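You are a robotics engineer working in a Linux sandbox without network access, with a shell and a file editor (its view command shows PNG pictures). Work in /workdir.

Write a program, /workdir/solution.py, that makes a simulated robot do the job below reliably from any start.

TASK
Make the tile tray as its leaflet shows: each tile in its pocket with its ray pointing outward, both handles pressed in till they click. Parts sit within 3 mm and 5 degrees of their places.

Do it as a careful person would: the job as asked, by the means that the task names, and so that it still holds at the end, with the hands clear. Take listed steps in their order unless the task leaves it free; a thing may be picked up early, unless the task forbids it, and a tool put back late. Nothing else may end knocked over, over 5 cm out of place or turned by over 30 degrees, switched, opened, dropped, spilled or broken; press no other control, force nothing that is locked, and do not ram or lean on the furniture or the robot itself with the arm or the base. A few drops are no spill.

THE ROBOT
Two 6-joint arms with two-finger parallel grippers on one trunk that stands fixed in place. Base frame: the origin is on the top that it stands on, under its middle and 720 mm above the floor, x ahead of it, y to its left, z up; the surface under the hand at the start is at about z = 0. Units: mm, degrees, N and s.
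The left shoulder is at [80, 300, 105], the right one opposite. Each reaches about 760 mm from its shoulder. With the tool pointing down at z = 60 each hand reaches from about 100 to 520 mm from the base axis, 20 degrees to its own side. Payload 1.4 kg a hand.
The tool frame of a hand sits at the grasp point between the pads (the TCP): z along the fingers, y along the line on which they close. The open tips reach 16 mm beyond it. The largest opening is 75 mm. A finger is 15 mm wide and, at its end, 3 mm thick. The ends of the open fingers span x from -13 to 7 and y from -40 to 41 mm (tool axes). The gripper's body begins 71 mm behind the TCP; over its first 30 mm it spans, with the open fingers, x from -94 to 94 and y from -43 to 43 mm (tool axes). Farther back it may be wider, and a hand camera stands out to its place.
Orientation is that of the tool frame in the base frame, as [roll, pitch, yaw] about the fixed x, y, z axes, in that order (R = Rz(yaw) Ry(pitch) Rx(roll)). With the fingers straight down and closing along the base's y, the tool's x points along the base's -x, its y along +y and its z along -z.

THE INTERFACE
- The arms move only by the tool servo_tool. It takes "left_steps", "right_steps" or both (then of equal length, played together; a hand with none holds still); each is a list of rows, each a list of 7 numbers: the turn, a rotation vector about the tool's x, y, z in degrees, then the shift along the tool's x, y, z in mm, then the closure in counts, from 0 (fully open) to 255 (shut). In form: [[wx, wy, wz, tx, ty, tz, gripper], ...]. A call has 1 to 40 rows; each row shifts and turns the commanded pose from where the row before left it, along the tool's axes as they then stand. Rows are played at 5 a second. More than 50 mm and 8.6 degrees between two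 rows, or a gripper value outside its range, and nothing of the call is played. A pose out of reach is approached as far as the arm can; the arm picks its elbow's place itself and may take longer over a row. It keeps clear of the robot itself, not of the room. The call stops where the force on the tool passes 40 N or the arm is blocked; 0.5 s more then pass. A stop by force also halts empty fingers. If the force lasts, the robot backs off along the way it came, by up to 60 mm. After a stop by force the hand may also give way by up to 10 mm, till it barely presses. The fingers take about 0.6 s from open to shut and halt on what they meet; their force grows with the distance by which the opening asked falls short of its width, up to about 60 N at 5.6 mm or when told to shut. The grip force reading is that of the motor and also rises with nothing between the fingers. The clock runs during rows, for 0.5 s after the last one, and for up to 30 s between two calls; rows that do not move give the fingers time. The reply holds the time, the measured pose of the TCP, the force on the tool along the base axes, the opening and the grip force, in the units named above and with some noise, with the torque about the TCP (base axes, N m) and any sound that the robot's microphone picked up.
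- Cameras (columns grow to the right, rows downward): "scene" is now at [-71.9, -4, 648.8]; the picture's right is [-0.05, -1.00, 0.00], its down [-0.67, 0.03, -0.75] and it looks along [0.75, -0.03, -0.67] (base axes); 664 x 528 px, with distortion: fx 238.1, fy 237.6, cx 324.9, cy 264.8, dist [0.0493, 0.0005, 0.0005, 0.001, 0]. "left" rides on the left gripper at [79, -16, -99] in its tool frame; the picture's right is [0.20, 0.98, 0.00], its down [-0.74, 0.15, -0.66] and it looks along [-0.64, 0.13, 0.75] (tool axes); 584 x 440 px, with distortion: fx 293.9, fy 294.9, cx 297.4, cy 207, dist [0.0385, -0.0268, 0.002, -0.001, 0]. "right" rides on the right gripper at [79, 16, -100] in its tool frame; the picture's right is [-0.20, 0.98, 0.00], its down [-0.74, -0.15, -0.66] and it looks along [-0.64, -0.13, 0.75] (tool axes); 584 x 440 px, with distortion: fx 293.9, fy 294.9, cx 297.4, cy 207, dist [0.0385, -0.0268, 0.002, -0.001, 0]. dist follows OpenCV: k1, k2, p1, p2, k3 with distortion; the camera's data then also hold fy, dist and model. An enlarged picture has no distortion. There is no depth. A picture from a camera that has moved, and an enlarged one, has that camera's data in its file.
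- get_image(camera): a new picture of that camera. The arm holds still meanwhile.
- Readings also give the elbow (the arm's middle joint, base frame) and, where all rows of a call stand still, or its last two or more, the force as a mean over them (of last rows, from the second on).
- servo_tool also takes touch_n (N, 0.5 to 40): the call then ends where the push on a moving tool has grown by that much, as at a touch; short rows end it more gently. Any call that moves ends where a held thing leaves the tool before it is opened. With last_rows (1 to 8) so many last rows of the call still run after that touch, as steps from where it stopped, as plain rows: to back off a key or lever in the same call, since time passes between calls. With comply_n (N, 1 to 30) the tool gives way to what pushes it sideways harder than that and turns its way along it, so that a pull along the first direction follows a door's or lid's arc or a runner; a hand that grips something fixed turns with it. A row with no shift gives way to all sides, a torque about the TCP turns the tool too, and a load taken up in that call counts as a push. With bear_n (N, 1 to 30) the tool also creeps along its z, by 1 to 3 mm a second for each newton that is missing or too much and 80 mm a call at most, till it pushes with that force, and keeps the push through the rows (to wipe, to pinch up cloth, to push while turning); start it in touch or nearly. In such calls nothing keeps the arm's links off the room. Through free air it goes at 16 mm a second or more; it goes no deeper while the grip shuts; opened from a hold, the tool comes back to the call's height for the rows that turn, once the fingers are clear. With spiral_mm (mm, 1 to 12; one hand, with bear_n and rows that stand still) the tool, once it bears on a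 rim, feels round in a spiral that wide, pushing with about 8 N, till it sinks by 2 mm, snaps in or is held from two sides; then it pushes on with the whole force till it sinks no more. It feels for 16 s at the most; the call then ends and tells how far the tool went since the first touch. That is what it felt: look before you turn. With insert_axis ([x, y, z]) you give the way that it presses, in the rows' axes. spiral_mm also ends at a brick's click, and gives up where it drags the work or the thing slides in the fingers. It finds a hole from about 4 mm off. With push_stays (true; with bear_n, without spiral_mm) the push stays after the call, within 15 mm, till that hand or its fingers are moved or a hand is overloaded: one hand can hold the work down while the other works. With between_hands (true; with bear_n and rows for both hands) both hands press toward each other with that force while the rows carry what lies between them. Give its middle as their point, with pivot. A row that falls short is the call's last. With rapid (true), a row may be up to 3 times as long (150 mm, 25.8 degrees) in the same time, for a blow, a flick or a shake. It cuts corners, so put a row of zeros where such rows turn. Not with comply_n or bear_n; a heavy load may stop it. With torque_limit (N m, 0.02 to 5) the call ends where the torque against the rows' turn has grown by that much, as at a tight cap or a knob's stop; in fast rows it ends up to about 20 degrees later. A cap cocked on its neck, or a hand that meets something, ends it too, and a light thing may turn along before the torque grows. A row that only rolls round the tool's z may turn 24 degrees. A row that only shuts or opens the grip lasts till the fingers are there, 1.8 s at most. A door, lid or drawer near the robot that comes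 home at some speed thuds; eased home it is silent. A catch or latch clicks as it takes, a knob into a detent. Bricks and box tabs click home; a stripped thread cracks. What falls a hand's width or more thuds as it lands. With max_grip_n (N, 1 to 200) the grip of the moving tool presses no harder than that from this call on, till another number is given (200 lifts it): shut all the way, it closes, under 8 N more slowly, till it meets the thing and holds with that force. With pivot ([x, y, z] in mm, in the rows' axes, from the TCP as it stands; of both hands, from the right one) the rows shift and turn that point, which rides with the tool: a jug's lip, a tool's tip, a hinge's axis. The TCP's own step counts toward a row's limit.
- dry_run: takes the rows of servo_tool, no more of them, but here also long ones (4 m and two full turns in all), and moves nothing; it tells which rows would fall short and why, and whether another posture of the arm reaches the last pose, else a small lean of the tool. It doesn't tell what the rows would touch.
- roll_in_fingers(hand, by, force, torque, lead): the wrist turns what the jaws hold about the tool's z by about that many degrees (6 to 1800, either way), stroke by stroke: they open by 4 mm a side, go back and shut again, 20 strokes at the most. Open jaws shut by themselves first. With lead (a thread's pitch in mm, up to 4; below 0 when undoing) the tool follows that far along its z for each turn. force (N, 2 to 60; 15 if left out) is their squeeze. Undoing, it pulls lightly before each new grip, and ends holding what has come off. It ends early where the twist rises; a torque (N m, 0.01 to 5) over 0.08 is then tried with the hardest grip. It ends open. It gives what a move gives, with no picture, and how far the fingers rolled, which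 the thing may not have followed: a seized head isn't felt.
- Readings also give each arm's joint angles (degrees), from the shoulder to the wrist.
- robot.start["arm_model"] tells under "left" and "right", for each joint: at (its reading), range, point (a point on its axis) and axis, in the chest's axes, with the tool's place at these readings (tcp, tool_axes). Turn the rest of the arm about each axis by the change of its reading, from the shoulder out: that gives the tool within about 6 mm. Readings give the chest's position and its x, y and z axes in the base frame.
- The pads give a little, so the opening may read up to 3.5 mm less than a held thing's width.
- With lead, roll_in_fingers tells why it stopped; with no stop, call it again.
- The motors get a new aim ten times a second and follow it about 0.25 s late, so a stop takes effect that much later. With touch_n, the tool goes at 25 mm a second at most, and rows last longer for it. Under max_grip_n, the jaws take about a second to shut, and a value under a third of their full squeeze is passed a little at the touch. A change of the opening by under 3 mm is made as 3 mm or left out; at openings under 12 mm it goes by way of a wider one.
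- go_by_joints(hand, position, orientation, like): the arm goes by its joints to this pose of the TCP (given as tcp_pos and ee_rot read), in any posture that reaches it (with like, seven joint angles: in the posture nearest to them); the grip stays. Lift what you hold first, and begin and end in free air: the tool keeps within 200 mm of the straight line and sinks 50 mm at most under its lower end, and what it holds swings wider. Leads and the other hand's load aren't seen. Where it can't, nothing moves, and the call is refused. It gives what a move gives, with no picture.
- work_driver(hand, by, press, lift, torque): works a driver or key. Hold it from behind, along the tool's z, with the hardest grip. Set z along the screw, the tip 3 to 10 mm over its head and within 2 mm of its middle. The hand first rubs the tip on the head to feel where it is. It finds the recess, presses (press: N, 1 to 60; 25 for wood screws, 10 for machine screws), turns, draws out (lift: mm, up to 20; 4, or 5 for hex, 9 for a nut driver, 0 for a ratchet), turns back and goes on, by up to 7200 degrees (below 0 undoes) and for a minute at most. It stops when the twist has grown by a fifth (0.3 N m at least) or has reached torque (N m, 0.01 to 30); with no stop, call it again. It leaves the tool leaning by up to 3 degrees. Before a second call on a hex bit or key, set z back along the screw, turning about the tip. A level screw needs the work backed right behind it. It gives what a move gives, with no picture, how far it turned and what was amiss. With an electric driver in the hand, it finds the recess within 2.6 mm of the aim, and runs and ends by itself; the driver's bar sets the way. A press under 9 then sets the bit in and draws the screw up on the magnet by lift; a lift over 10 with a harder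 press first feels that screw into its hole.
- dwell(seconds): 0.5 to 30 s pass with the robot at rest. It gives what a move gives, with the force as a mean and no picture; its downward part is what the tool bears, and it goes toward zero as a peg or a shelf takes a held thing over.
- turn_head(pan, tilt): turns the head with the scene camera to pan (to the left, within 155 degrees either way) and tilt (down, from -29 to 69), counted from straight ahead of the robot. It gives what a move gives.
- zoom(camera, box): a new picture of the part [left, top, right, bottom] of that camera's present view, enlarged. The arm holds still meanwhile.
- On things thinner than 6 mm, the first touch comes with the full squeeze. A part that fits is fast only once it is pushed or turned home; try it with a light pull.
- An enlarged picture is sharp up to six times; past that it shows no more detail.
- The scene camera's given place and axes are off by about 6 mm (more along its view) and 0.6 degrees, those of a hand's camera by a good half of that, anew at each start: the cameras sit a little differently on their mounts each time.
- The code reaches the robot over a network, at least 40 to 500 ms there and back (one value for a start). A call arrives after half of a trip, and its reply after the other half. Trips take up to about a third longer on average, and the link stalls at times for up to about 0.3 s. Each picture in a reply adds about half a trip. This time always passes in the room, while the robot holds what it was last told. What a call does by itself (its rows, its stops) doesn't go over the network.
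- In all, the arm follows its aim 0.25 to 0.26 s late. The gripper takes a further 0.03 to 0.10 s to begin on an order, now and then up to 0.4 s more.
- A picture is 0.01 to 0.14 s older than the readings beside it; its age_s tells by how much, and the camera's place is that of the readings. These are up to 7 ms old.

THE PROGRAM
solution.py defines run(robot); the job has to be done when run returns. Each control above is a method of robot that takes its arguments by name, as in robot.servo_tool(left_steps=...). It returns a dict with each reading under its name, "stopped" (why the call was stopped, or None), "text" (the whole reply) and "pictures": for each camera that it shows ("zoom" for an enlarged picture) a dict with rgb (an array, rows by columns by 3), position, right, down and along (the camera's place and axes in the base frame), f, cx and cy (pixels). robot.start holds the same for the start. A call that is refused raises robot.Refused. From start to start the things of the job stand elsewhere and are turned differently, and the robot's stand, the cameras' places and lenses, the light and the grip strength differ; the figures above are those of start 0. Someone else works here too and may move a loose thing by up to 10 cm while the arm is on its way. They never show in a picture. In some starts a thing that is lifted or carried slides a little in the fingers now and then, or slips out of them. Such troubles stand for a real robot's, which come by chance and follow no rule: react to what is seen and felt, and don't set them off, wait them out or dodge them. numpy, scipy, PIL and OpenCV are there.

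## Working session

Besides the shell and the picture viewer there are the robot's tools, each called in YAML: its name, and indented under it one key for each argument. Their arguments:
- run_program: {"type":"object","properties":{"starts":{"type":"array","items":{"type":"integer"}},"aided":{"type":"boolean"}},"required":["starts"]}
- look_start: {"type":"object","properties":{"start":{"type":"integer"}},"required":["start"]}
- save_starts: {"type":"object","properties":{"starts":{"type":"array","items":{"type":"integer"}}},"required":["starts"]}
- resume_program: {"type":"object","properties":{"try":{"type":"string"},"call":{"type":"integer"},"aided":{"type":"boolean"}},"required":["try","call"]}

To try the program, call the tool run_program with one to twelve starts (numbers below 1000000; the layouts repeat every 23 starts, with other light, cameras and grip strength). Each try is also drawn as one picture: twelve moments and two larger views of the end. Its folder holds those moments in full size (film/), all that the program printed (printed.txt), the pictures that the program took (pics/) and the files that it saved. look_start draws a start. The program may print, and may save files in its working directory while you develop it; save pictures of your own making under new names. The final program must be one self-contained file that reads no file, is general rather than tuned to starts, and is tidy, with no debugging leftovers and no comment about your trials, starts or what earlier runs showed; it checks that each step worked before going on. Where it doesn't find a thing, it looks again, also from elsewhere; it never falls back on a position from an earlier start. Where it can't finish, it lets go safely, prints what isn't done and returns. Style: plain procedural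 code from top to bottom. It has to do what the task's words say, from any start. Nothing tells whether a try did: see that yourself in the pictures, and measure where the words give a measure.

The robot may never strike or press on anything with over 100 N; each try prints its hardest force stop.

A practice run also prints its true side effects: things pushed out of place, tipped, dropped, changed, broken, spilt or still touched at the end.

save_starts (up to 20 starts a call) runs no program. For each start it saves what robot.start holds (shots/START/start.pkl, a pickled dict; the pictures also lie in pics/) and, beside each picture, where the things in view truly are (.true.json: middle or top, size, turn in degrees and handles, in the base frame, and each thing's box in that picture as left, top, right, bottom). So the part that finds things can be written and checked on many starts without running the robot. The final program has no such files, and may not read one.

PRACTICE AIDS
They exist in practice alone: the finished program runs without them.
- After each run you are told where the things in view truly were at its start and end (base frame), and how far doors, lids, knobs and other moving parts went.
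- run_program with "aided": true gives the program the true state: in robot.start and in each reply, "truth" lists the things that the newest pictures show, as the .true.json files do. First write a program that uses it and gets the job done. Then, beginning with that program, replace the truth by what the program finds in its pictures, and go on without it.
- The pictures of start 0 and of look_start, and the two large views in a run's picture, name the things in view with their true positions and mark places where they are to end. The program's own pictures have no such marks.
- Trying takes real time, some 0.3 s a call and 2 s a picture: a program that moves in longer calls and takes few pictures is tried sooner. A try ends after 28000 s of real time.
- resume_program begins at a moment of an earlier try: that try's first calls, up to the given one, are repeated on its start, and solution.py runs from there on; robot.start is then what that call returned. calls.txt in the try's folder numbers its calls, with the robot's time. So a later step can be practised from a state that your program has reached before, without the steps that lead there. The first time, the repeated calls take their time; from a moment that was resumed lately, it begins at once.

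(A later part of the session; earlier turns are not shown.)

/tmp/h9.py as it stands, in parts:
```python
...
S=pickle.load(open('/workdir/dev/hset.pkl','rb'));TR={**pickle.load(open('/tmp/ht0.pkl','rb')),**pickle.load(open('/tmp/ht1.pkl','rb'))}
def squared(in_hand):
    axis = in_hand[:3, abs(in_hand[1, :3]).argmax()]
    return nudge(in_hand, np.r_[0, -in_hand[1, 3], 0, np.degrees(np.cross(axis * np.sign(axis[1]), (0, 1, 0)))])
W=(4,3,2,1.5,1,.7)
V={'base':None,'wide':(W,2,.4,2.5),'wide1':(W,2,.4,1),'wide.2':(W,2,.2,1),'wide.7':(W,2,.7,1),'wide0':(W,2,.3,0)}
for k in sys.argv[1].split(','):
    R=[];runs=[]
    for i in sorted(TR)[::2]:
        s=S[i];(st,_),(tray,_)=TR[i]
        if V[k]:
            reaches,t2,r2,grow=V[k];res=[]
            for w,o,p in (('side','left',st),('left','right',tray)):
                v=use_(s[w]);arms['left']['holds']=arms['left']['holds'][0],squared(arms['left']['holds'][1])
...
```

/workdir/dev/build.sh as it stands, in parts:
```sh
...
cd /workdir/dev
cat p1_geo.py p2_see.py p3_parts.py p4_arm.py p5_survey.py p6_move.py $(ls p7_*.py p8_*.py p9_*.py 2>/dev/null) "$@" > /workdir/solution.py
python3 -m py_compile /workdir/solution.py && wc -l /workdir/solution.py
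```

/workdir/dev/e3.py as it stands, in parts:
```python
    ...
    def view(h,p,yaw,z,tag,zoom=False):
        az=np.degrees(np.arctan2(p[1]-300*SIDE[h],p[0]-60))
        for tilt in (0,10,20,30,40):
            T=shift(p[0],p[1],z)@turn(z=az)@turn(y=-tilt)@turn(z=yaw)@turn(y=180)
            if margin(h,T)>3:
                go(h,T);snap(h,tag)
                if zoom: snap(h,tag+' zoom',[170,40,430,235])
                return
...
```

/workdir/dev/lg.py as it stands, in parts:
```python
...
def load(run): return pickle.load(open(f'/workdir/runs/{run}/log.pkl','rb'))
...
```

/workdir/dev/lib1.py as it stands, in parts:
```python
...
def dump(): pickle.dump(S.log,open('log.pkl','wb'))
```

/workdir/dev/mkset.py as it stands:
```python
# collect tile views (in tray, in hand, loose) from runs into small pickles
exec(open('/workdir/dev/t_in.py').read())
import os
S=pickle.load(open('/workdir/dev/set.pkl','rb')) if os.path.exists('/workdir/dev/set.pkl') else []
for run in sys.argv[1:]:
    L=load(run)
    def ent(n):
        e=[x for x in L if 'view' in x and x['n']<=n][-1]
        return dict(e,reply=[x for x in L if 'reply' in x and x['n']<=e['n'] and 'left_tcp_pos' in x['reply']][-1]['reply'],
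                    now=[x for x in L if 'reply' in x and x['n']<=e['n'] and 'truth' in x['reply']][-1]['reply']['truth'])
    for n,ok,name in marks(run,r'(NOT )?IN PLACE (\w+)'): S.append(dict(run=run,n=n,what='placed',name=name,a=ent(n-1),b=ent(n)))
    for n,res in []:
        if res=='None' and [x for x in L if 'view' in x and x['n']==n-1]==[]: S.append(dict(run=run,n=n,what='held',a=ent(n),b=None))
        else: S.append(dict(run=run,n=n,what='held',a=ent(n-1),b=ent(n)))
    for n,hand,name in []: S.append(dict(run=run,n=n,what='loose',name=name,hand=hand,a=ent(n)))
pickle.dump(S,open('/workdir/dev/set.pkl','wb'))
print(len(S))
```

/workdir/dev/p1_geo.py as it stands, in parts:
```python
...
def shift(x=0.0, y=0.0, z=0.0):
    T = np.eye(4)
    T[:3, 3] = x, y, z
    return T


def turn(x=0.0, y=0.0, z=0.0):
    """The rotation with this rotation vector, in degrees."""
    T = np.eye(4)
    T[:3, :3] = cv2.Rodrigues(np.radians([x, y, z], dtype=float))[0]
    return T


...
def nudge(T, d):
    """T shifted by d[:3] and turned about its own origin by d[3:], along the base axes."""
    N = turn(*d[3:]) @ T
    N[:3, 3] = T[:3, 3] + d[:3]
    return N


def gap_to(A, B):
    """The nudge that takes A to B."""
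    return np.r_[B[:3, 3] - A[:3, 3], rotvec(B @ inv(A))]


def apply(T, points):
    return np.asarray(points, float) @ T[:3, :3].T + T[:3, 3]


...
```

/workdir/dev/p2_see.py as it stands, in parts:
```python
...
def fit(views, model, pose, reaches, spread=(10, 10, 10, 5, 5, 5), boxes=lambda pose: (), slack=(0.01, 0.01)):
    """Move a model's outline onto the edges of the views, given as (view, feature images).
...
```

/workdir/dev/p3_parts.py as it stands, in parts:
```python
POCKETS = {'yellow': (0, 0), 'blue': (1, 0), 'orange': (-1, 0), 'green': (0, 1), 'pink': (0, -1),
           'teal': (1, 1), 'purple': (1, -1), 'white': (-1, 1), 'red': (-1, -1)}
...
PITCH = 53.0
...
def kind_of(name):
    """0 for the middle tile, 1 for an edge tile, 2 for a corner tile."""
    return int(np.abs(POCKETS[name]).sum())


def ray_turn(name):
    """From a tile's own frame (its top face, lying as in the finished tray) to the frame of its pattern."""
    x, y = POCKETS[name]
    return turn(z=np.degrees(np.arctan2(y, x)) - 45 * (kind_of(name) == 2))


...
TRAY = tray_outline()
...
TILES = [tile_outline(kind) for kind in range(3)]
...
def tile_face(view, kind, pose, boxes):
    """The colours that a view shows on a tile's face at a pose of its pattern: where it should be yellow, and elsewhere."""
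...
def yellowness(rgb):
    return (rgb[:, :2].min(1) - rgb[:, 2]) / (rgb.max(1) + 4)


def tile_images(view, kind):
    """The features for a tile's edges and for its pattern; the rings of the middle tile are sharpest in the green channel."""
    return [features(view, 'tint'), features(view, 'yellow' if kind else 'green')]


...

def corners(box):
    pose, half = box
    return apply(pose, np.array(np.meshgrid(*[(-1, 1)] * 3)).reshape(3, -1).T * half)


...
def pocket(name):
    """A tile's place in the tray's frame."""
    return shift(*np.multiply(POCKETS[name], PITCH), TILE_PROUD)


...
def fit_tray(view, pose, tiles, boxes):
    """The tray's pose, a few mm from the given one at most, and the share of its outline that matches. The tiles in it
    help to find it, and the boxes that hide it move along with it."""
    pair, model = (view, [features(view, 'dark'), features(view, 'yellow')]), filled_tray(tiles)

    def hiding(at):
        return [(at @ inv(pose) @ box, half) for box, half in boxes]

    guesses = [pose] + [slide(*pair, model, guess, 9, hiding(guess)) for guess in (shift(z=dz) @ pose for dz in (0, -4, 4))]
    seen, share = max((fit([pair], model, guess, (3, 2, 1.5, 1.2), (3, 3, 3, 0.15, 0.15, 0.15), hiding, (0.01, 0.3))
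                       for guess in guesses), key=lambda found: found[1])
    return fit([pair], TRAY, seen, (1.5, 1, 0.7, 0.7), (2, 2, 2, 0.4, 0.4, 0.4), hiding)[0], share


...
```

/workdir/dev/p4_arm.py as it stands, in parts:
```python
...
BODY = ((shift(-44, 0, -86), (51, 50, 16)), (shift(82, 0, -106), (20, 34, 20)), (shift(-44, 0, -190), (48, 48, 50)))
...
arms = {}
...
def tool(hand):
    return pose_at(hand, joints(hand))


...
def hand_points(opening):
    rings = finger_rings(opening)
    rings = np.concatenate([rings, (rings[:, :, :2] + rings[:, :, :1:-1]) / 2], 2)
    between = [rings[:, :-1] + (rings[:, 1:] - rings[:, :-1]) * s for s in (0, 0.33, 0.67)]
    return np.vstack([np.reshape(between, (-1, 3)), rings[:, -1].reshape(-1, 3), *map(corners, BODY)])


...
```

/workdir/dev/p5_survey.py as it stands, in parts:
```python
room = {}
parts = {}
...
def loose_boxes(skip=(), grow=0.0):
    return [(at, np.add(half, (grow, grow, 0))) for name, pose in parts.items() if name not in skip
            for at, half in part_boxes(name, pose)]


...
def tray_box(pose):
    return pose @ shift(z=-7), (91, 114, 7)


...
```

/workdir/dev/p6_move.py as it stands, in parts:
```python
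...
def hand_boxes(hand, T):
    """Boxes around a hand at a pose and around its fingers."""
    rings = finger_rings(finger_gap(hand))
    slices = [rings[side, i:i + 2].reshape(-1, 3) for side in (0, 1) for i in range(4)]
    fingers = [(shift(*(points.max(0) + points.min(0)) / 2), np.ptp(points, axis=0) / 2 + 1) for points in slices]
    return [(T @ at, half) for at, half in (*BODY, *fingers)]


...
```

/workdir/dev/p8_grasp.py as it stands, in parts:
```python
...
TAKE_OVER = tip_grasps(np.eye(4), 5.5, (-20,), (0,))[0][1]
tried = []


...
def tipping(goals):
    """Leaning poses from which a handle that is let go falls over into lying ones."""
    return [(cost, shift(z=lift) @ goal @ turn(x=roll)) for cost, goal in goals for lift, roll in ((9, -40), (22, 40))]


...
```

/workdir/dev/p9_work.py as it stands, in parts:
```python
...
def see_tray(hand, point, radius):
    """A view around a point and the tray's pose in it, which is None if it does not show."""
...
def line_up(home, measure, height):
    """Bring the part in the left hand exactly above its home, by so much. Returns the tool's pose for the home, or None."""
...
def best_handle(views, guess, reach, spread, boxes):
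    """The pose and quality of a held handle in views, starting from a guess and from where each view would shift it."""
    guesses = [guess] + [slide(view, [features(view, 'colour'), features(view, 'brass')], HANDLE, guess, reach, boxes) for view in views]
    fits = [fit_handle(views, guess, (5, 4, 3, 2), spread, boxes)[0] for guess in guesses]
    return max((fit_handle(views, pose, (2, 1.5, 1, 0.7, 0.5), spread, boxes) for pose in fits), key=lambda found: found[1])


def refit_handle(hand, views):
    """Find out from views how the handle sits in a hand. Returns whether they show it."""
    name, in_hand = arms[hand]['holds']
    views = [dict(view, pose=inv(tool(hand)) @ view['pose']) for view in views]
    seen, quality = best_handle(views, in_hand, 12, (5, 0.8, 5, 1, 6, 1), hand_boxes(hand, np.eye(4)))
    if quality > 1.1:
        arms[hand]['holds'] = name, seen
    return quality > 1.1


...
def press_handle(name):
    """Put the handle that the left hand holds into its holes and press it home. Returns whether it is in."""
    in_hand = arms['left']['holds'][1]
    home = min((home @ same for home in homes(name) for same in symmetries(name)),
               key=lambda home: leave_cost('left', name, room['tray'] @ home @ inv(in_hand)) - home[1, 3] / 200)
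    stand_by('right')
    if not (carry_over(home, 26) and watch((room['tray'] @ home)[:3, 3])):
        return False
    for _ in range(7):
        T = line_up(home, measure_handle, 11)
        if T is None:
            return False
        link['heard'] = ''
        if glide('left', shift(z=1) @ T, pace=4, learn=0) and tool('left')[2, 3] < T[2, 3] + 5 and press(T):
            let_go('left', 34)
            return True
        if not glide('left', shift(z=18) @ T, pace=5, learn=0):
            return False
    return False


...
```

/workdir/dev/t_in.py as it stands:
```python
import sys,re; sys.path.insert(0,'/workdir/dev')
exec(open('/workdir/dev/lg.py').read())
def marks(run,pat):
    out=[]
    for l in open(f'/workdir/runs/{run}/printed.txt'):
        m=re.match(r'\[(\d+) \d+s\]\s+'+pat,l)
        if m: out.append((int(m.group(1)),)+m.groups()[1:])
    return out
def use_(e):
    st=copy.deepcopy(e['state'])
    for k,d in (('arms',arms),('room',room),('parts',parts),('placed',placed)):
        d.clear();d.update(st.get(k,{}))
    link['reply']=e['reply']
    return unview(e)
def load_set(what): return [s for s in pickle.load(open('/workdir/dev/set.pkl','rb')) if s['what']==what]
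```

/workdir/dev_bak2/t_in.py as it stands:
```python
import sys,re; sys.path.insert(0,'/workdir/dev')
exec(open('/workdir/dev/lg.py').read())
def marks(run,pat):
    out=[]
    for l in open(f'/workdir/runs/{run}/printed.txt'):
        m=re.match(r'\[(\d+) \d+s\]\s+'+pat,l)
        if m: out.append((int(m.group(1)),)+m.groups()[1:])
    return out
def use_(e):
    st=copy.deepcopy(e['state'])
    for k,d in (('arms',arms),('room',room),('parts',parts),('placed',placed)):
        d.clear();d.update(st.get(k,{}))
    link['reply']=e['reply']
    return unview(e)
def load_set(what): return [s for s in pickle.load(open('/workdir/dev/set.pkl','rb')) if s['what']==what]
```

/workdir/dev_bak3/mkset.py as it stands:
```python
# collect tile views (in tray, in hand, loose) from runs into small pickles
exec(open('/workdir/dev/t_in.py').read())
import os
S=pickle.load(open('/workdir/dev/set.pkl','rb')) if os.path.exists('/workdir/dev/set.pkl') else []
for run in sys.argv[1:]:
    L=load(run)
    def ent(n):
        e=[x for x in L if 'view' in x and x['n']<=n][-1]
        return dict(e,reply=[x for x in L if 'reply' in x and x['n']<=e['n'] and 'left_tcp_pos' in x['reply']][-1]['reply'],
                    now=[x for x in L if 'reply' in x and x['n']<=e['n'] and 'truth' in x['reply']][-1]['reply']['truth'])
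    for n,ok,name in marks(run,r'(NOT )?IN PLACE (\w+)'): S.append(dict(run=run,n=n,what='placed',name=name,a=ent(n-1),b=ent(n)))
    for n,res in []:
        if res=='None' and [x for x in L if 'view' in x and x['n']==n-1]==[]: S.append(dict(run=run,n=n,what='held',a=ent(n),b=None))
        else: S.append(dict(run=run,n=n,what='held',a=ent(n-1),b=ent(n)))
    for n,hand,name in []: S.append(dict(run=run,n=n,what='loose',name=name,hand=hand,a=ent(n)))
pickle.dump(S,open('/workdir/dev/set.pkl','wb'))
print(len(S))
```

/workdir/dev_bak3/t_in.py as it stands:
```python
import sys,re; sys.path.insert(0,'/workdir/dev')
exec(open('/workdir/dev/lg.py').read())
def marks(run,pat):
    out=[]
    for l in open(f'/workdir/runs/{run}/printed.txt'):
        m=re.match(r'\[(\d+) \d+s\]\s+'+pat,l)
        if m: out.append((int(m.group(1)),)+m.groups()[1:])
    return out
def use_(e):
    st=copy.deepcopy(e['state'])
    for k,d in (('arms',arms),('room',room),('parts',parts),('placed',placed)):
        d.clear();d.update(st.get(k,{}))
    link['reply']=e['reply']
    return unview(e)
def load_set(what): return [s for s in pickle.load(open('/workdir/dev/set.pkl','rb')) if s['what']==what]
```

```bash
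cd /workdir; ls runs | tail -30; du -sh runs; cat dev/x6.py; sed -n 1,200p runs/021_start31/printed.txt | grep -v "^ *$" | head -60 | cut -c1-220
```

```text
016_start3
016_start4
017_start0
017_start1
017_start3
017_start4
018_start0
018_start1
018_start2
018_start3
018_start4
018_start5
019_start10
019_start11
019_start4
019_start5
019_start6
019_start7
019_start8
019_start9
020_start10
020_start11
020_start2
020_start6
020_start8
020_start9
021_start23
021_start29
021_start31
021_start33
3.7G	runs


# experiment: mis-seat and drop parts over the tray
_line_up = line_up
_count = {}
WRONG = {'yellow': (0, 0, 7), 'blue': (3.5, 0, 0), 'orange': (0, 7, 0), 'green': (0, 2.8, 0), 'teal': (3.2, 3.2, 0), 'white': (1, 0, 5), 'red': (0, -3.2, 0)}
DROP = {'pink': (20, 25, 25), 'purple': (-45, 40, 30), 'first handle': (10, -1, 8), 'second handle': (5, 50, 40)}


def line_up(home, measure, height):
    T = _line_up(home, measure, height)
    name = arms['left']['holds'][0]
    _count[name] = _count.get(name, 0) + 1
    if T is not None and _count[name] == 1:
        at = (T @ arms['left']['holds'][1])[:3, 3]
        if name in WRONG:
            x, y, a = WRONG[name]
            T = shift(x, y, 4.5) @ shift(*at) @ turn(z=a) @ shift(*-at) @ T
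            settle('left', shift(z=8) @ T, 0.55)
            dbg('EXPERIMENT wrong', name)
        else:
            x, y, a = DROP[name]
            y *= -np.sign(home[1, 3]) if name in HANDLES else 1
            glide('left', shift(z=25) @ T, shift(x, y, 25) @ shift(*at) @ turn(z=a) @ shift(*-at) @ T)
            set_grip('left', 60 if name in POCKETS else 30)
            dbg('EXPERIMENT drop', name)
            return None
    return T
CAP = 1500
[8 18s] survey 11 missing []
[25 67s] cal left [-0.4 -0.4  1.5  0.4  0.3  1.6 -5.5 -2.8  5.2 -0.1  0.  -0.1] [ 0.2  2.  -1.1]
[39 96s] cal right [  0.3  -0.3   0.6  -2.5  -0.9   2.3 -25.5  -1.5  -0.8  -0.2  -0.1  -0.1] [-2.4  0.7 -1.4]
[43 106s]   examine left yellow [  2.4   2.5   2.9 -90.6   0.2]
[43 106s] plan yellow [473.4 520.5  19.9] yaw 19 tilt 0 ('left', 'fit', 0.3, 70, array([-0. , -1.5,  9.5]), 0)
[46 115s]   examine left yellow [  3.4  -0.2   3.7 -91.1   0.3]
[51 126s]   grip True 47.1 [ 0.2  0.7 -2.  -0.2  0.1 -0.3]
[54 132s]   measure None slid [ 0.  0.  0. -0. -0.  0.] off None true [ 2.   0.  22.6]
[56 134s]   measure None slid [ 0.  0.  0. -0. -0.  0.] off None true [ 1.   1.  24.6]
[59 136s]   measure [-0.8  0.8  0.5 -0.2 -0.  -0.1] slid [ 0.2 -0.3  0.5 -0.3  0.7 -0.4] off [ 1.7  0.5 29.8  1.1  0.8  1.3] true [ 1.   1.  29.6]
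[63 144s]   measure None slid [ 0.  0.  0. -0. -0. -0.] off None true [1.  0.  7.6]
[65 146s]   measure None slid [ 0.  0.  0. -0. -0. -0.] off None true [-2.   1.   9.6]
[67 149s]   measure None slid [ 0.  0.  0. -0. -0. -0.] off None true [-1.   1.  13.6]
[69 151s]   measure None slid [ 0.  0.  0. -0. -0. -0.] off None true [ 0.   1.  19.6]
[71 153s]   measure None slid [ 0.  0.  0. -0. -0. -0.] off None true [ 0.   1.  23.6]
[73 155s]   measure None slid [ 0.  0.  0. -0. -0. -0.] off None true [ 0.   1.  29.6]
[74 157s]   line_up False
[74 157s] UNLOAD left yellow 47.1
[78 166s]   let go; lag [ 0.2 -1.   4.2 -0.1 -0.2 -0. ]
[84 174s]   examine left yellow [ -0.7   0.4   3.  -89.8   0.1]
[84 174s] plan yellow [222.3  -0.6  10. ] yaw 0 tilt 0 ('left', 'fit', 0.0, 70, array([1.5, 0. , 9.5]), 0)
[87 182s]   examine left yellow [ -2.    0.2   2.2 -89.7   0.2]
[92 193s]   grip True 47.1 [ 0.3  0.6 -0.4  0.1 -0.1 -0.1]
[96 199s]   measure [-1.7  0.9  0.6 -0.  -0.   0.2] slid [ 1.9 -0.1 -0.8  0.3  0.5  0. ] off [ 1.5  1.1 24.2  0.4  0.4 -0.3] true [ 1.   1.  24.6]
[104 214s]   measure [-2.4 -0.   0.3  0.1 -0.  -0.2] slid [ 0.   0.2  0.3  0.  -0.1  0.1] off [ 0.6  1.3  7.8 -0.2  0.2  0. ] true [0.  1.  7.6]
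[111 227s]   measure [-2.4 -0.1  0.2  0.1 -0.1 -0.2] slid [-0.1 -0.1 -0.2  0.1 -0.1 -0. ] off [ 0.2 -0.5  8.5 -0.   0.1  0.4] true [ 0.  -1.   8.6]
[111 227s]   line_up True
[112 230s]   let go; lag [-0.4 -0.3  2.2  0.2 -0.  -0.1]
[117 236s] IN PLACE yellow (1.81, array([-0.5, -0.3, -0. , -0.2,  1. , -0.1])) truth (array([-1. ,  0. , -0.4]), 90.0, 0)
[120 240s]   examine left blue [0.3 1.4 2.3 0.  0.1]
[120 240s] plan blue [373.3 529.4  19.8] yaw -174 tilt 0 ('left', 'fit', 2.0, 70, array([-0. , -1.5,  9.5]), 0)
[123 248s]   examine left blue [-0.   0.9  1.7  0.1  0.2]
[127 258s]   grip True 46.7 [ 0.4  0.5  0.4  0.1  0.1 -0.2]
[131 267s]   measure [-0.5  0.3  0.6 -0.1 -0.3 -0.2] slid [ 1.   0.2 -0.4 -0.  -0.6 -0. ] off [-0.4  0.4 23.3 -0.4  0.7  0.5] true [-1.   1.  23.6]
[136 275s]   measure [-0.8  0.6  0.4 -0.1 -0.2 -0.2] slid [ 0.1  0.1 -0.1  0.   0.1  0. ] off [-0.6 -0.4  7.7  0.1  0.1  0.2] true [-1.   0.   7.6]
[136 275s]   line_up True
[137 279s] EXPERIMENT wrong blue
[138 280s]   let go; lag [-0.2 -0.1  0.1 -0.  -0.1  0.1]
[143 286s] NOT IN PLACE blue (1.46, array([-0.5, -0.5,  0. , -2.5, -4.3, -0.6])) truth (array([2. , 0. , 2.6]), 0.0, 6)
[146 291s]   examine left blue [-0.9  1.3  0.3 -0.   1. ]
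[148 291s] IN PLACE blue (1.5, array([ 1.6,  0. ,  0. , -1.8, -1. , -0.7])) truth (array([2. , 0. , 2.6]), 0.0, 6)
[152 299s]   examine right orange [-4.2  1.1 -4.3  0.2  0.3]
[152 299s] plan orange [ 458.8 -272.8   20.2] yaw 144 tilt 0 ('right', 'set aside', 6.6, 70, array([-0. , -1.5,  9.5]), 0)
[155 307s]   examine right orange [-3.8  0.4 -3.3  0.4  0.3]
[158 314s]   grip True 47.1 [-0.5 -0.1 -2.2 -0.  -0.3 -0.1]
[163 326s]   let go; lag [-0.5  0.9  3.5  0.1 -0.  -0.1]
[170 340s]   examine left orange [-1.5 -0.7  2.3  0.1  0.2]
[170 340s] plan orange [219.5  -0.7   9.8] yaw -161 tilt 0 ('left', 'fit', 0.0, 70, array([1.5, 0. , 9.5]), 0)
[173 349s]   examine left orange [-1.5 -1.1  2.9 -0.1  0.1]
[179 363s]   grip True 47.1 [ 0.5  0.3 -1.   0.1 -0.2 -0. ]
[183 372s]   measure [-1.5  1.3  0.4 -0.  -0.1  0.2] slid [ 0.5 -0.1 -1.1 -0.1  0.4 -0.2] off [ 3.5 -0.3 26.3  0.6  0.2 -0.4] true [ 3.   0.  25.6]
[186 375s]   measure [-2.3  0.   0.1  0.  -0.1 -0.2] slid [-0.   0.  -0.2 -0.2  0.4 -0. ] off [1.1 0.5 9.  0.  0.1 0.7] true [1.  0.  8.6]
[190 381s]   measure [-2.1  0.3  0.3 -0.  -0.1 -0.2] slid [-0.1 -0.   0.2 -0.1 -0.1 -0.1] off [ 0.2 -0.5  7.2  0.   0.1  0. ] true [0.  0.  7.6]
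[194 387s]   measure [-2.3  0.1  0.2 -0.  -0.1 -0.2] slid [-0.   0.   0.1 -0.1  0.2 -0.1] off [ 0.7  0.1  7.3  0.1 -0.  -0. ] true [1.  0.  7.6]
[194 387s]   line_up True
[196 393s] EXPERIMENT wrong orange
[197 395s]   let go; lag [ 0.1 -0.5 -0.   0.   0.1 -0.2]
[202 400s] NOT IN PLACE orange (0.0, None) truth (array([1. , 6. , 2.6]), 0.0, 7)
[205 404s]   examine left orange [-1.5  1.   1.1 -0.   0. ]
[207 404s] NOT IN PLACE orange (0.0, None) truth (array([1. , 6. , 2.6]), 0.0, 7)
```

```bash
cd /workdir/dev; python3 - <<'E'
import re
def sub(f,a,b):
    s=open(f).read(); assert s.count(a)==1,(f,a,s.count(a)); open(f,'w').write(s.replace(a,b))
sub('p3_parts.py',"fit([pair], TRAY, seen, (1.5, 1, 0.7, 0.7), (2, 2, 2, 0.4, 0.4, 0.4), hiding)[0]","fit([pair], TRAY, seen, (4, 3, 2, 1.5, 1, 0.7), (2, 2, 2, 0.5, 0.5, 0.5), hiding)[0]")
sub('p9_work.py','''def refit_handle(hand, views):
    """Find out from views how the handle sits in a hand. Returns whether they show it."""
    name, in_hand = arms[hand]['holds']
    views = [dict(view, pose=inv(tool(hand)) @ view['pose']) for view in views]
    seen, quality = best_handle(views, in_hand, 12, (5, 0.8, 5, 1, 6, 1), hand_boxes(hand, np.eye(4)))
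''','''def squared(in_hand):
    """A handle's pose in the tool's frame, set midway between the pads and flat against them."""
    axis = in_hand[:3, abs(in_hand[1, :3]).argmax()]
    return nudge(in_hand, np.r_[0, -in_hand[1, 3], 0, np.degrees(np.cross(axis * np.sign(axis[1]), (0, 1, 0)))])


def refit_handle(hand, views):
    """Find out from views how the handle sits in a hand. Returns whether they show it."""
    name, in_hand = arms[hand]['holds']
    views = [dict(view, pose=inv(tool(hand)) @ view['pose']) for view in views]
    seen, quality = best_handle(views, squared(in_hand), 12, (5, 0.5, 5, 0.4, 6, 0.4), hand_boxes(hand, np.eye(4)))
''')
sub('p9_work.py','''    for _ in range(7):
        T = line_up(home, measure_handle, 11)
''','''    for x, y, yaw in SEEK:
        T = line_up(shift(x, y) @ home @ turn(z=yaw), measure_handle, 11)
''')
sub('p8_grasp.py',"tried = []\n","SEEK = ((0, 0, 0), (0, 0, 0), (0, 0.9, 0), (0, -0.9, 0), (0.9, 0, 0), (-0.9, 0, 0), (0, 0, 1), (0, 0, -1))\ntried = []\n")
sub('p8_grasp.py',"((9, -40), (22, 40))","((9, -40), (27.5, 65))")
sub('p4_arm.py',"""    return np.vstack([np.reshape(between, (-1, 3)), rings[:, -1].reshape(-1, 3), *map(corners, BODY)])""",
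"""    body = [corners(box, (-1, 0, 1)) for box in BODY]
    return np.vstack([np.reshape(between, (-1, 3)), rings[:, -1].reshape(-1, 3), *body])""")
sub('p3_parts.py','''def corners(box):
    pose, half = box
    return apply(pose, np.array(np.meshgrid(*[(-1, 1)] * 3)).reshape(3, -1).T * half)''','''def corners(box, stops=(-1, 1)):
    pose, half = box
    return apply(pose, np.array(np.meshgrid(stops, stops, stops)).reshape(3, -1).T * half)''')
E
./build.sh; cat /tmp/p2.py; cat /tmp/h9.py | head -60
grep -hE "IN PLACE" /workdir/runs/021_start*/printed.txt | grep -v ", 0)$" | cut -c1-200
```

```text
1725 /workdir/solution.py
exec(open('/workdir/dev/t_in.py').read())
S=load_set('placed');TR=dict(pickle.load(open('/tmp/tr0.pkl','rb'))+pickle.load(open('/tmp/tr1.pkl','rb')))
def seated(view,name,spread,guess=None):
    kind=kind_of(name);home=room['tray']@pocket(name)@ray_turn(name)
    boxes=loose_boxes([name])+[tray_box(room['tray'])]
    pose,share=fit([(view,tile_images(view,kind))],TILES[kind],home if guess is None else guess,(2,1.5,1,0.7,0.5),spread,lambda _:boxes,(0.03,0.3))
    ray,body=tile_face(view,kind,pose,boxes)
    rgb=np.vstack([ray,body]);match=np.corrcoef(yellowness(rgb) if kind else rgb[:,1],np.arange(len(rgb))<len(ray))[0,1] if min(len(ray),len(body))>10 else 0
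    return pose,share,match,len(rgb),gap_to(home,pose)
if __name__=='__main__':
  for i,s in enumerate(S):
    if TR[i] is None: print(i,'no tray');continue
    name=s['name'];v=use_(s['b'])
    for n in placed&set(POCKETS): parts[n]=room['tray']@pocket(n)
    v['pose']=room['tray']@inv(TR[i])@v['pose']
    p,sh,m,n,g=seated(v,name,(1,1,.02,.01,.01,1))
    p2,sh2,m2,n2,g2=seated(v,name,(3,3,3,5,5,5),p)
    if sh+m<1.65 or norm(g2[3:5])>2.5 or abs(g2[2])>2 or norm(g[:2])>1.7: print(i,s['run'][9:],s['n'],name,'%.2f %.2f %d'%(sh,m,n),g[[0,1,5]].round(1),'| %.2f %.2f'%(sh2,m2),g2.round(1),'dist %.0f'%norm(v['pose'][:3,3]-p[:3,3]))
exec(open('/workdir/dev/t_in.py').read())
S=pickle.load(open('/workdir/dev/hset.pkl','rb'));TR={**pickle.load(open('/tmp/ht0.pkl','rb')),**pickle.load(open('/tmp/ht1.pkl','rb'))}
def squared(in_hand):
    axis = in_hand[:3, abs(in_hand[1, :3]).argmax()]
    return nudge(in_hand, np.r_[0, -in_hand[1, 3], 0, np.degrees(np.cross(axis * np.sign(axis[1]), (0, 1, 0)))])
W=(4,3,2,1.5,1,.7)
V={'base':None,'wide':(W,2,.4,2.5),'wide1':(W,2,.4,1),'wide.2':(W,2,.2,1),'wide.7':(W,2,.7,1),'wide0':(W,2,.3,0)}
for k in sys.argv[1].split(','):
    R=[];runs=[]
    for i in sorted(TR)[::2]:
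        s=S[i];(st,_),(tray,_)=TR[i]
        if V[k]:
            reaches,t2,r2,grow=V[k];res=[]
            for w,o,p in (('side','left',st),('left','right',tray)):
                v=use_(s[w]);arms['left']['holds']=arms['left']['holds'][0],squared(arms['left']['holds'][1])
                for name in placed&set(POCKETS): parts[name]=room['tray']@pocket(name)
                boxes=loose_boxes(grow=2.5);hb=held_boxes('left',grow if w=='left' else 2.5)+hand_boxes(o,tool(o))
                hid=lambda at:[(at@inv(room['tray'])@b,h) for b,h in boxes]+hb
                res.append(fit([(v,[features(v,'dark')])],TRAY,p,reaches,(t2,)*3+(r2,)*3,hid)[0] if w=='left' else p)
            st,tray=res
        side=use_(s['side']);close=use_(s['close'])
        views=[dict(v,pose=inv(tool('left'))@v['pose']) for v in (close,dict(side,pose=tray@inv(st)@side['pose']))]
        seen,q=best_handle(views,squared(arms['left']['holds'][1]),12,(5,.5,5,.4,6,.4),hand_boxes('left',np.eye(4)))
        est=inv(tray)@tool('left')@seen@shift(z=-15)
        now=s['side']['now'];T=[t for t in now if t['name']=='tray frame'][0]
        c=est[:3,3]+np.r_[T['centre'][:2],24]
        h=min([t for t in now if t['name']=='tray handle'],key=lambda t:norm(c-t['centre']))
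        R.append([q,*(c-h['centre']),(yaw_of(est)-h['yaw']+T['yaw']+90)%180-90,tilt_of(est)-h['tilt']]);runs.append(s['run'])
    A=np.array(R);runs=np.array(runs)
    print(k,len(A),'q',np.percentile(A[:,0],[0,5,50]),'mean',A[:,1:].mean(0),'sd',A[:,1:].std(0),'p90',np.percentile(abs(A[:,1:]),90,0))
    print('   per run y  ',np.array([A[runs==r,2].mean() for r in sorted(set(runs))]))
    print('   per run yaw',np.array([A[runs==r,4].mean() for r in sorted(set(runs))]))
[116 249s] NOT IN PLACE blue (0.0, None) truth (array([3. , 0. , 2.6]), 0.0, 6)
[121 252s] NOT IN PLACE blue (0.0, None) truth (array([3. , 0. , 2.6]), 0.0, 6)
[199 397s] NOT IN PLACE orange (0.0, None) truth (array([0. , 6. , 2.6]), -1.0, 7)
[204 400s] NOT IN PLACE orange (0.0, None) truth (array([0. , 6. , 2.6]), -1.0, 7)
[411 795s] NOT IN PLACE teal (0.0, None) truth (array([1. , 2. , 4.6]), 0.0, 8)
[416 798s] NOT IN PLACE teal (0.0, None) truth (array([1. , 2. , 4.6]), 0.0, 8)
[424 816s] NOT IN PLACE teal (0.0, None) truth (array([1. , 2. , 4.6]), 0.0, 8)
[631 1213s] NOT IN PLACE red (0.0, None) truth (array([ 0. , -3. ,  2.6]), 1.0, 6)
[636 1218s] NOT IN PLACE red (0.0, None) truth (array([ 0. , -3. ,  2.6]), 1.0, 6)
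[651 1247s] NOT IN PLACE red (0.0, None) truth (array([ 0. , -3. ,  2.6]), 1.0, 6)
[670 1286s] NOT IN PLACE red (0.0, None) truth (array([ 0. , -3. ,  2.6]), 1.0, 6)
[684 1316s] NOT IN PLACE red (0.0, None) truth (array([-5. ,  1. ,  2.6]), 0.0, 7)
[104 183s] IN PLACE blue (1.69, array([ 1.5,  0.7,  0. ,  0.4, -3.1,  0.9])) truth (array([ 2. , -1. ,  2.6]), -1.0, 6)
[154 272s] NOT IN PLACE orange (0.0, None) truth (array([0. , 7. , 2.6]), 0.0, 7)
[159 275s] NOT IN PLACE orange (0.0, None) truth (array([0. , 7. , 2.6]), 0.0, 7)
[309 497s] NOT IN PLACE teal (0.0, None) truth (array([1. , 2. , 4.6]), 1.0, 9)
[508 810s] IN PLACE red (1.61, array([-0.8, -0.7,  0. ,  0.5,  0.7, -0. ])) truth (array([-1. , -3. ,  2.6]), 0.0, 6)
[511 814s] IN PLACE red (1.76, array([ 0. , -1.6, -0. , -2.9, -0.5, -0. ])) truth (array([-1. , -3. ,  2.6]), 0.0, 6)
[942 1409s] IN PLACE red (1.76, array([ 0.3, -1.2,  0. , -1.3, -0.8,  0.1])) truth (array([-1. , -3. ,  2.6]), 0.0, 6)
[143 286s] NOT IN PLACE blue (1.46, array([-0.5, -0.5,  0. , -2.5, -4.3, -0.6])) truth (array([2. , 0. , 2.6]), 0.0, 6)
[148 291s] IN PLACE blue (1.5, array([ 1.6,  0. ,  0. , -1.8, -1. , -0.7])) truth (array([2. , 0. , 2.6]), 0.0, 6)
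[202 400s] NOT IN PLACE orange (0.0, None) truth (array([1. , 6. , 2.6]), 0.0, 7)
[207 404s] NOT IN PLACE orange (0.0, None) truth (array([1. , 6. , 2.6]), 0.0, 7)
[223 438s] NOT IN PLACE orange (0.0, None) truth (array([1. , 6. , 2.6]), 0.0, 7)
[549 1032s] NOT IN PLACE red (1.95, array([ 1.5, -1.4,  0. , -4.8, -0.3,  0.2])) truth (array([ 0. , -3. ,  2.6]), 0.0, 6)
[554 1036s] IN PLACE red (1.73, array([ 1.2, -2. ,  0. , -2. , -0.6,  1. ])) truth (array([ 0. , -3. ,  2.6]), 0.0, 6)
[557 1042s] IN PLACE red (1.73, array([ 1.2, -2. ,  0. , -2.1, -0.6,  0.9])) truth (array([ 0. , -3. ,  2.6]), 0.0, 6)
[855 1613s] NOT IN PLACE red (0.0, None) truth (array([ 0. , -3. ,  2.6]), 0.0, 6)
[884 1643s] NOT IN PLACE red (0.0, None) truth (array([ 0. , -3. ,  2.6]), 0.0, 6)
[102 171s] NOT IN PLACE blue (1.61, array([ 1.5,  0.2,  0. ,  2.3, -2.6,  1. ])) truth (array([2. , 0. , 2.6]), 0.0, 6)
[107 173s] NOT IN PLACE blue (0.0, None) truth (array([2. , 0. , 2.6]), 0.0, 6)
[197 305s] NOT IN PLACE orange (0.0, None) truth (array([0. , 6. , 2.6]), -2.0, 7)
[202 307s] NOT IN PLACE orange (0.0, None) truth (array([0. , 6. , 2.6]), -2.0, 7)
[286 421s] NOT IN PLACE green (1.72, array([ 0.8, -0.4,  0. ,  3.8, -1.1, -0.8])) truth (array([0. , 1. , 2.6]), -1.0, 6)
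[291 426s] NOT IN PLACE green (1.68, array([ 1.2,  0.8,  0. ,  4.3, -1. , -1.5])) truth (array([0. , 1. , 2.6]), -1.0, 6)
[628 911s] NOT IN PLACE red (1.96, array([ 1.2, -1.7, -0. , -5. , -0.5, -0.3])) truth (array([ 0. , -3. ,  2.6]), -1.0, 6)
[633 914s] NOT IN PLACE red (0.0, None) truth (array([ 0. , -3. ,  2.6]), -1.0, 6)
```

```bash
cd /workdir/dev; python3 mkset.py 021_start23 021_start29 021_start31 021_start33; ls -la set.pkl
```

```text
308
-rw-r--r-- 1 agent agent 67867699 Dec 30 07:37 set.pkl
```

```bash
cd /workdir/dev; cat > /tmp/q1.py <<'E'
exec(open('/workdir/dev/t_in.py').read())
S=load_set('placed');k=int(sys.argv[1]);out={}
for i,s in enumerate(S):
    if i%2!=k: continue
    v=use_(s['a'])
    if s['a']['n']!=s['n']-1 or s['b']['n']!=s['n']: continue
    for n in placed&set(POCKETS): parts[n]=room['tray']@pocket(n)
    look=lambda *a:v
    out[i]=see_tray('left',None,0)[1]
pickle.dump(out,open(f'/tmp/qt{k}.pkl','wb'))
E
export OMP_NUM_THREADS=1 OPENBLAS_NUM_THREADS=1; time (python3 /tmp/q1.py 0 & python3 /tmp/q1.py 1; wait)
```

```text
real	0m28.551s
user	0m55.612s
sys	0m0.425s
```

```bash
cd /workdir/dev; cat > /tmp/q2.py <<'E'
exec(open('/workdir/dev/t_in.py').read())
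S=load_set('placed');TR={**pickle.load(open('/tmp/qt0.pkl','rb')),**pickle.load(open('/tmp/qt1.pkl','rb'))}
def label(s):
    now=s['b']['now'];t=[t for t in now if t['name']==s['name']+' tile'];T=[t for t in now if t['name']=='tray frame']
    if not t or not T: t=[s['b']['truth'][s['name']+' tile']];T=[s['b']['truth']['tray frame']]
    t,T=t[0],T[0]
    return np.r_[np.subtract(t['centre'],np.r_[np.add(T['centre'][:2],np.multiply(POCKETS[s['name']],PITCH)),24.4]),t['tilt']]
def prep(i):
    s=S[i];v=use_(s['b'])
    for n in placed&set(POCKETS): parts[n]=room['tray']@pocket(n)
    v['pose']=room['tray']@inv(TR[i])@v['pose']
    return s,v
def one(view,name,guess,spread,reaches):
    kind=kind_of(name)
    boxes=loose_boxes([name])+[tray_box(room['tray'])]
    pose,share=fit([(view,tile_images(view,kind))],TILES[kind],guess,reaches,spread,lambda _:boxes,(0.03,0.3))
    ray,body=tile_face(view,kind,pose,boxes)
    rgb=np.vstack([ray,body]);match=np.corrcoef(yellowness(rgb) if kind else rgb[:,1],np.arange(len(rgb))<len(ray))[0,1] if min(len(ray),len(body))>10 else 0
    return pose,share,match
if __name__=='__main__':
  R=[]
  for i in sorted(TR):
    if TR[i] is None: print(i,'no tray');continue
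    s,v=prep(i);name=s['name'];home=room['tray']@pocket(name)
    hyp=[home]+[home@turn(z=a)@shift(3,0,2.5)@turn(y=-6)@turn(z=-a) for a in (0,90,180,270)]
    res=[one(v,name,h@ray_turn(name),(2,2,.5,.3,.3,1.5),(3,2,1.5,1,.7,.5)) for h in hyp]
    q=np.array([r[1]+r[2] for r in res]);g=gap_to(home@ray_turn(name),res[0][0])
    free=one(v,name,res[q.argmax()][0],(3,3,3,5,5,5),(1.5,1,.7,.5));gf=gap_to(home@ray_turn(name),free[0])
    lab=label(s);bad=lab[3]>1
    R.append([i,bad,q[0],q[1:].max(),free[1]+free[2],norm(g[:2]),gf[2],norm(gf[3:5])])
    if bad or q[0]<q[1:].max()+0.03 or q[0]<1.5: print(i,s['run'][9:],s['n'],name,'BAD' if bad else 'ok ',lab.round(0),q.round(2),g[[0,1,2,5]].round(1),'free %.2f'%(free[1]+free[2]),gf.round(1),'d %.0f'%norm(v['pose'][:3,3]-home[:3,3]))
  R=np.array(R,float);ok=R[R[:,1]==0]
  print(len(ok),np.percentile(np.c_[ok[:,2],ok[:,2]-ok[:,3],ok[:,5:]],[0,2,10,50,90,98,100],axis=0))
E
export OMP_NUM_THREADS=1 OPENBLAS_NUM_THREADS=1; time python3 /tmp/q2.py
```

```text
9 4 391 yellow ok  [-1.  0. -0.  0.] [1.68 0.37 0.23 1.68 0.17] [-0.6  0.4 -0.  -0.1] free 1.68 [-0.7  0.4  0.1 -0.1  0.3 -0.1] d 203
16 4 405 white ok  [ 0.  0. -0.  0.] [1.75 1.25 1.62 1.75 1.15] [ 0.8  0.6 -0.3 -0.1] free 1.89 [0.9 0.  1.1 1.  3.7 0.6] d 196
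30 4 623 yellow ok  [-1.  0. -0.  0.] [1.65 0.42 0.24 1.64 0.14] [-0.2  0.4 -0.   0.2] free 1.65 [-0.2  0.4  0.   0.1  0.1  0.2] d 175
53 5 409 white ok  [ 0.  0. -0.  0.] [1.71 1.36 1.73 1.33 1.37] [ 0.7  0.2 -0.  -0.2] free 1.72 [ 1.1  0.2 -0.3  2.4  2.8  0. ] d 200
65 5 595 white ok  [ 0.  0. -0.  0.] [1.61 1.36 1.63 1.24 1.35] [ 1.   0.   0.1 -0.5] free 1.68 [ 1.4 -0.1  0.6  3.6  3.7  0.5] d 198
82 7 391 orange ok  [ 0.  1. -0.  0.] [1.68 1.26 1.57 1.77 0.97] [ 0.1  0.6  0.3 -0.2] free 1.75 [ 0.2  0.6  1.4  0.2  3.1 -0.3] d 194
87 7 401 white ok  [ 0.  0. -0.  0.] [1.75 1.36 1.61 1.74 1.49] [ 0.3 -0.4 -0.3 -0.4] free 1.83 [ 0.8 -0.8 -0.5  2.6  2.9  0.5] d 202
97 7 614 white ok  [ 0.  0. -0.  0.] [1.69 1.29 1.65 1.76 1.49] [ 0.3  0.3 -0.  -0.3] free 1.87 [ 0.4 -0.5  1.6  1.7  3.9  0.5] d 201
113 9 404 orange ok  [ 0. -1. -0.  0.] [1.68 1.13 0.92 1.68 1.13] [-0.1 -0.6  0.2 -0. ] free 1.77 [-0.6 -0.3  1.7  1.  -1.3  0.2] d 196
124 9 913 orange ok  [ 0. -1. -0.  0.] [1.63 1.15 0.99 1.73 1.09] [ 0.1 -0.4  0.3 -0.1] free 1.80 [-0.1  0.   2.9  0.9  2.3 -0.4] d 197
159 11 663 orange ok  [ 0.  0. -0.  0.] [1.64 1.29 1.62 1.63 1.03] [ 1.   0.9  0.3 -0. ] free 1.67 [ 0.9  0.9  0.9 -0.4  0.8 -0.1] d 193
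164 11 673 white ok  [-1.  0. -0.  0.] [1.76 1.25 1.61 1.77 1.58] [-0.1  0.4 -0.3 -0.2] free 1.89 [ 0.  -0.3  1.5  0.7  3.8  0.5] d 201
173 23 116 blue BAD [3. 0. 3. 6.] [1.43 1.89 1.53 1.34 1.14] [ 1.8  0.3  0.3 -0.5] free 1.90 [ 1.6  0.3  3.1 -0.3 -6.7 -0.2] d 165
174 23 121 blue BAD [3. 0. 3. 6.] [1.45 1.88 1.33 1.16 1.53] [1.8 0.6 0.3 0.2] free 1.89 [ 1.6  0.6  3.2 -0.2 -6.7 -0.1] d 182
176 23 199 orange BAD [0. 6. 3. 7.] [0.72 0.87 1.79 0.72 0.63] [ 1.3 -0.2 -0.  -0.1] free 1.88 [ 0.5  5.7  2.8  6.4  0.9 -0.7] d 165
177 23 204 orange BAD [0. 6. 3. 7.] [0.68 0.84 1.76 0.66 0.57] [ 1.5 -0.5  0.1 -0.3] free 1.88 [ 0.5  5.7  3.   6.5  1.3 -0.7] d 183
178 23 243 orange ok  [ 0.  0. -0.  0.] [1.3  0.75 0.98 1.03 0.67] [-0.3  0.6  0.3 -0.2] free 1.28 [-0.3  0.8  0.5 -0.2 -0.4 -0.2] d 168
182 23 411 teal BAD [1. 2. 5. 8.] [1.36 1.51 1.47 1.13 0.87] [ 3.1  1.7  0.1 -1.2] free 1.80 [ 1.6  1.9  5.1  4.9 -4.1 -0.5] d 164
183 23 416 teal BAD [1. 2. 5. 8.] [1.44 1.56 1.52 1.18 1.02] [ 3.   0.9  0.1 -1.9] free 1.86 [ 1.5  1.6  5.3  4.9 -4.  -0.6] d 182
184 23 424 teal BAD [1. 2. 5. 8.] [1.34 1.46 1.48 1.14 0.97] [ 1.5  1.9  0.1 -0. ] free 1.87 [ 0.7  1.4  5.4  7.3 -6.8  0.1] d 178
188 23 631 red BAD [ 0. -3.  3.  6.] [1.63 1.63 0.91 1.05 1.9 ] [ 0.7 -2.7  0.4  1.6] free 1.91 [ 0.1 -2.4  2.4 -5.7 -0.3  0.4] d 165
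189 23 636 red BAD [ 0. -3.  3.  6.] [1.   1.55 0.91 0.58 1.94] [1.2 1.8 0.1 2.6] free 1.94 [ 0.2 -2.4  3.2 -6.6  1.6  0.1] d 182
190 23 651 red BAD [ 0. -3.  3.  6.] [1.69 1.64 0.93 1.64 1.9 ] [ 0.7 -2.7  0.3  1.5] free 1.87 [ 0.1 -2.5  2.3 -5.7 -0.5  0.3] d 180
191 23 670 red BAD [ 0. -3.  3.  6.] [1.57 1.44 0.83 1.6  1.83] [ 1.1 -3.3  0.1  2. ] free 1.90 [ 0.3 -1.8  3.4 -6.6  1.   0.2] d 177
192 23 684 red BAD [-5.  1.  3.  7.] [1.25 0.92 1.3  1.82 1.19] [-0.4  0.7  0.1 -0.5] free 1.90 [-4.7  0.7  3.  -0.3  7.3 -0.3] d 184
204 29 104 blue BAD [ 2. -1.  3.  6.] [1.52 1.8  1.45 1.07 1.44] [ 1.7  0.3  0.4 -0.6] free 1.80 [ 1.5 -0.7  2.7 -0.7 -4.9 -0.1] d 172
205 29 154 orange BAD [0. 7. 3. 7.] [0.71 0.77 1.14 0.79 0.61] [-0.   0.2  0.   0. ] free 1.19 [-0.7  4.4  2.7  7.2 -0.9 -0.3] d 172
206 29 159 orange BAD [0. 7. 3. 7.] [0.59 0.54 1.76 0.58 0.54] [ 0.6 -2.3 -0.  -0.2] free 1.80 [-0.6  6.2  3.   6.5 -0.8 -0.4] d 181
210 29 309 teal BAD [1. 2. 5. 9.] [0.99 1.27 1.55 1.06 0.83] [ 1.2 -0.1  0.4  0.6] free 1.78 [ 0.8  2.8  4.7  4.7 -4.7  0.8] d 161
214 29 508 red BAD [-1. -3.  3.  6.] [1.58 1.13 1.23 1.49 1.84] [-1.4 -1.1  0.4 -1.6] free 1.84 [-0.9 -2.2  2.6 -6.9 -0.1 -0.4] d 173
215 29 511 red BAD [-1. -3.  3.  6.] [1.58 1.15 0.91 1.62 1.85] [-0.6 -2.1  0.5 -0.1] free 1.86 [-1.  -1.8  2.6 -6.  -0.2 -0.5] d 184
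217 29 517 white ok  [-1. -1. -0.  0.] [1.74 1.63 1.65 1.77 1.71] [-0.6 -0.3  0.1 -0.4] free 1.92 [-0.  -0.6 -0.2  1.9  3.   0.8] d 184
224 29 942 red BAD [-1. -3.  3.  6.] [1.73 1.62 0.89 1.58 1.78] [ 0.2 -1.3  0.   0.1] free 1.81 [-0.9 -1.3  3.5 -6.   0.2 -0.5] d 187
225 29 945 orange ok  [-1.  0. -0.  0.] [1.75 1.16 0.97 1.72 1.05] [-0.8  0.1  0.  -0.1] free 1.85 [-2.   0.1  1.2 -0.9 -3.7 -0.4] d 186
227 29 951 pink ok  [ 1.  0. -0.  0.] [1.7  1.33 1.63 1.61 1.67] [ 0.2  0.5  0.5 -0.2] free 1.91 [-0.3  0.7  1.5 -0.4 -0.3 -0.3] d 188
234 31 143 blue BAD [2. 0. 3. 6.] [1.54 1.79 1.45 1.05 1.54] [ 2.5 -1.2  0.  -2.6] free 1.79 [ 1.8  0.   2.4 -0.1 -6.5  0.1] d 172
235 31 148 blue BAD [2. 0. 3. 6.] [1.39 1.92 1.48 1.35 1.52] [1.3 0.2 0.4 0.2] free 1.85 [ 1.3  0.2  2.8 -0.1 -7.   0.1] d 184
236 31 202 orange BAD [1. 6. 3. 7.] [0.76 0.92 1.78 0.72 0.6 ] [ 1.5  0.3  0.  -0.1] free 1.80 [ 0.5  5.6  2.4  6.9 -1.  -0.4] d 173
237 31 207 orange BAD [1. 6. 3. 7.] [0.6  0.72 1.77 0.58 0.71] [ 1.1 -1.8  0.  -0.1] free 1.84 [-0.2  5.   4.1  5.9  0.3 -0.4] d 184
238 31 223 orange BAD [1. 6. 3. 7.] [0.87 0.8  1.72 0.8  0.46] [ 0.7 -0.7  0.   0.3] free 1.77 [ 0.7  5.1  2.   6.7 -1.4  0. ] d 181
241 31 373 pink ok  [ 0. -1. -0.  0.] [1.75 1.8  1.35 1.54 1.65] [-0.2 -0.7  0.1  0.1] free 1.80 [-0.6 -0.8  1.5 -1.6 -5.1 -0.6] d 174
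242 31 397 teal ok  [3. 2. 5. 0.] [1.09 1.56 1.21 1.06 1.03] [1.8 1.5 0.  1.4] free 1.83 [ 3.2  2.5  4.4  0.9 -0.9 -0.5] d 169
243 31 402 teal ok  [3. 2. 5. 0.] [1.52 1.6  1.3  1.03 1.05] [4.3 2.1 0.  0. ] free 1.81 [ 3.1  2.5  4.4  1.  -0.9 -0.6] d 183
247 31 549 red BAD [ 0. -3.  3.  6.] [1.6  1.45 0.97 1.62 1.88] [ 0.9 -2.  -0.   1.2] free 1.86 [-0.2 -1.7  2.3 -6.3  0.6 -0.4] d 172
248 31 554 red BAD [ 0. -3.  3.  6.] [1.7  1.39 0.78 1.57 1.91] [ 1.1 -2.1  0.1  1.5] free 1.92 [-0.2 -1.9  2.5 -5.5 -0.5 -0.1] d 184
249 31 557 red BAD [ 0. -3.  3.  6.] [1.7  1.4  0.74 1.59 1.91] [ 1.1 -2.1  0.1  1.4] free 1.92 [-0.2 -1.9  2.4 -5.6 -0.5 -0.1] d 188
258 31 855 red BAD [ 0. -3.  3.  6.] [1.68 1.53 0.87 0.71 1.84] [ 1.3 -3.   0.3  1.6] free 1.88 [-0.2 -2.6  3.2 -6.  -0.4 -0.1] d 189
260 31 861 white ok  [-1.  0. -0.  0.] [1.75 1.37 1.63 1.72 1.25] [-0.1  0.5  0.5  0. ] free 1.89 [-1.1  0.5  2.2 -1.3  0.1 -0.3] d 190
267 31 884 red BAD [ 0. -3.  3.  6.] [1.68 1.44 0.92 1.58 1.89] [ 1.3 -2.5  0.2  1.7] free 1.92 [-0.2 -2.   2.9 -6.1 -0.3 -0.1] d 181
268 31 900 red ok  [-3. -5.  5.  0.] [0.88 1.21 0.7  0.86 1.59] [ 0.2  1.3 -0.  -0.3] free 1.95 [-2.7 -4.1  5.2 -1.8  1.2 -2.2] d 187
271 33 102 blue BAD [2. 0. 3. 6.] [1.44 1.9  1.52 1.52 1.38] [ 1.  -0.3  0.3 -0.3] free 1.89 [ 0.8 -0.3  3.  -0.4 -6.6 -0.2] d 168
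272 33 107 blue BAD [2. 0. 3. 6.] [1.48 1.89 1.   1.46 1.51] [ 1.  -0.1  0.2  0.6] free 1.89 [ 0.9 -0.3  2.8 -0.1 -7.  -0.1] d 184
274 33 197 orange BAD [0. 6. 3. 7.] [0.76 0.86 1.76 0.82 0.6 ] [ 1.1 -0.5  0.1 -0.6] free 1.83 [ 0.3  5.5  2.4  6.3  0.9 -1.1] d 173
275 33 202 orange BAD [0. 6. 3. 7.] [0.58 0.72 1.74 0.59 0.62] [ 0.6 -1.5  0.  -0. ] free 1.79 [ 0.2  5.5  2.6  6.3  0.9 -1. ] d 186
278 33 286 green BAD [0. 1. 3. 6.] [1.53 1.46 1.81 1.28 1.34] [ 0.2  1.   0.1 -0.6] free 1.81 [ 0.4  0.6  3.2  7.3  0.1 -0.9] d 173
279 33 291 green BAD [0. 1. 3. 6.] [1.59 1.34 1.86 1.26 1.14] [ 1.4  0.9  0.  -3.4] free 1.89 [ 0.2  0.4  2.7  6.7  0.4 -0.9] d 185
282 33 461 teal ok  [3. 3. 5. 0.] [1.08 1.33 1.17 1.23 0.98] [ 1.4 -0.2  0.1 -0.4] free 1.58 [-1.6  0.4  9.3  2.  -5.2  0.5] d 168
283 33 466 teal ok  [3. 3. 5. 0.] [1.25 1.58 1.18 1.28 1.03] [ 1.3  0.1  0.1 -0.2] free 1.79 [ 3.2  3.1  4.6  1.  -0.8 -0.8] d 185
287 33 628 red BAD [ 0. -3.  3.  6.] [1.67 1.58 0.92 1.49 1.91] [ 0.2 -2.6  0.2  0.5] free 1.91 [-0.5 -2.3  2.6 -6.4 -0.1 -0.7] d 173
288 33 633 red BAD [ 0. -3.  3.  6.] [1.65 1.66 0.96 1.68 1.81] [ 0.8 -2.9  0.2  1.4] free 1.92 [-0.5 -2.6  2.5 -5.6 -0.5 -0.5] d 186
271 [[ 0.88 -0.71  0.1  -2.24  0.03]
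 [ 1.51 -0.09  0.16 -1.    0.14]
 [ 1.69  0.04  0.31 -0.21  0.29]
 [ 1.81  0.17  0.72  0.71  0.82]
 [ 1.9   0.29  1.22  2.    2.18]
 [ 1.93  0.34  1.64  3.32  3.9 ]
 [ 1.97  0.46  4.81  9.28  5.57]]
real	0m46.328s
user	0m44.814s
sys	0m1.006s
```

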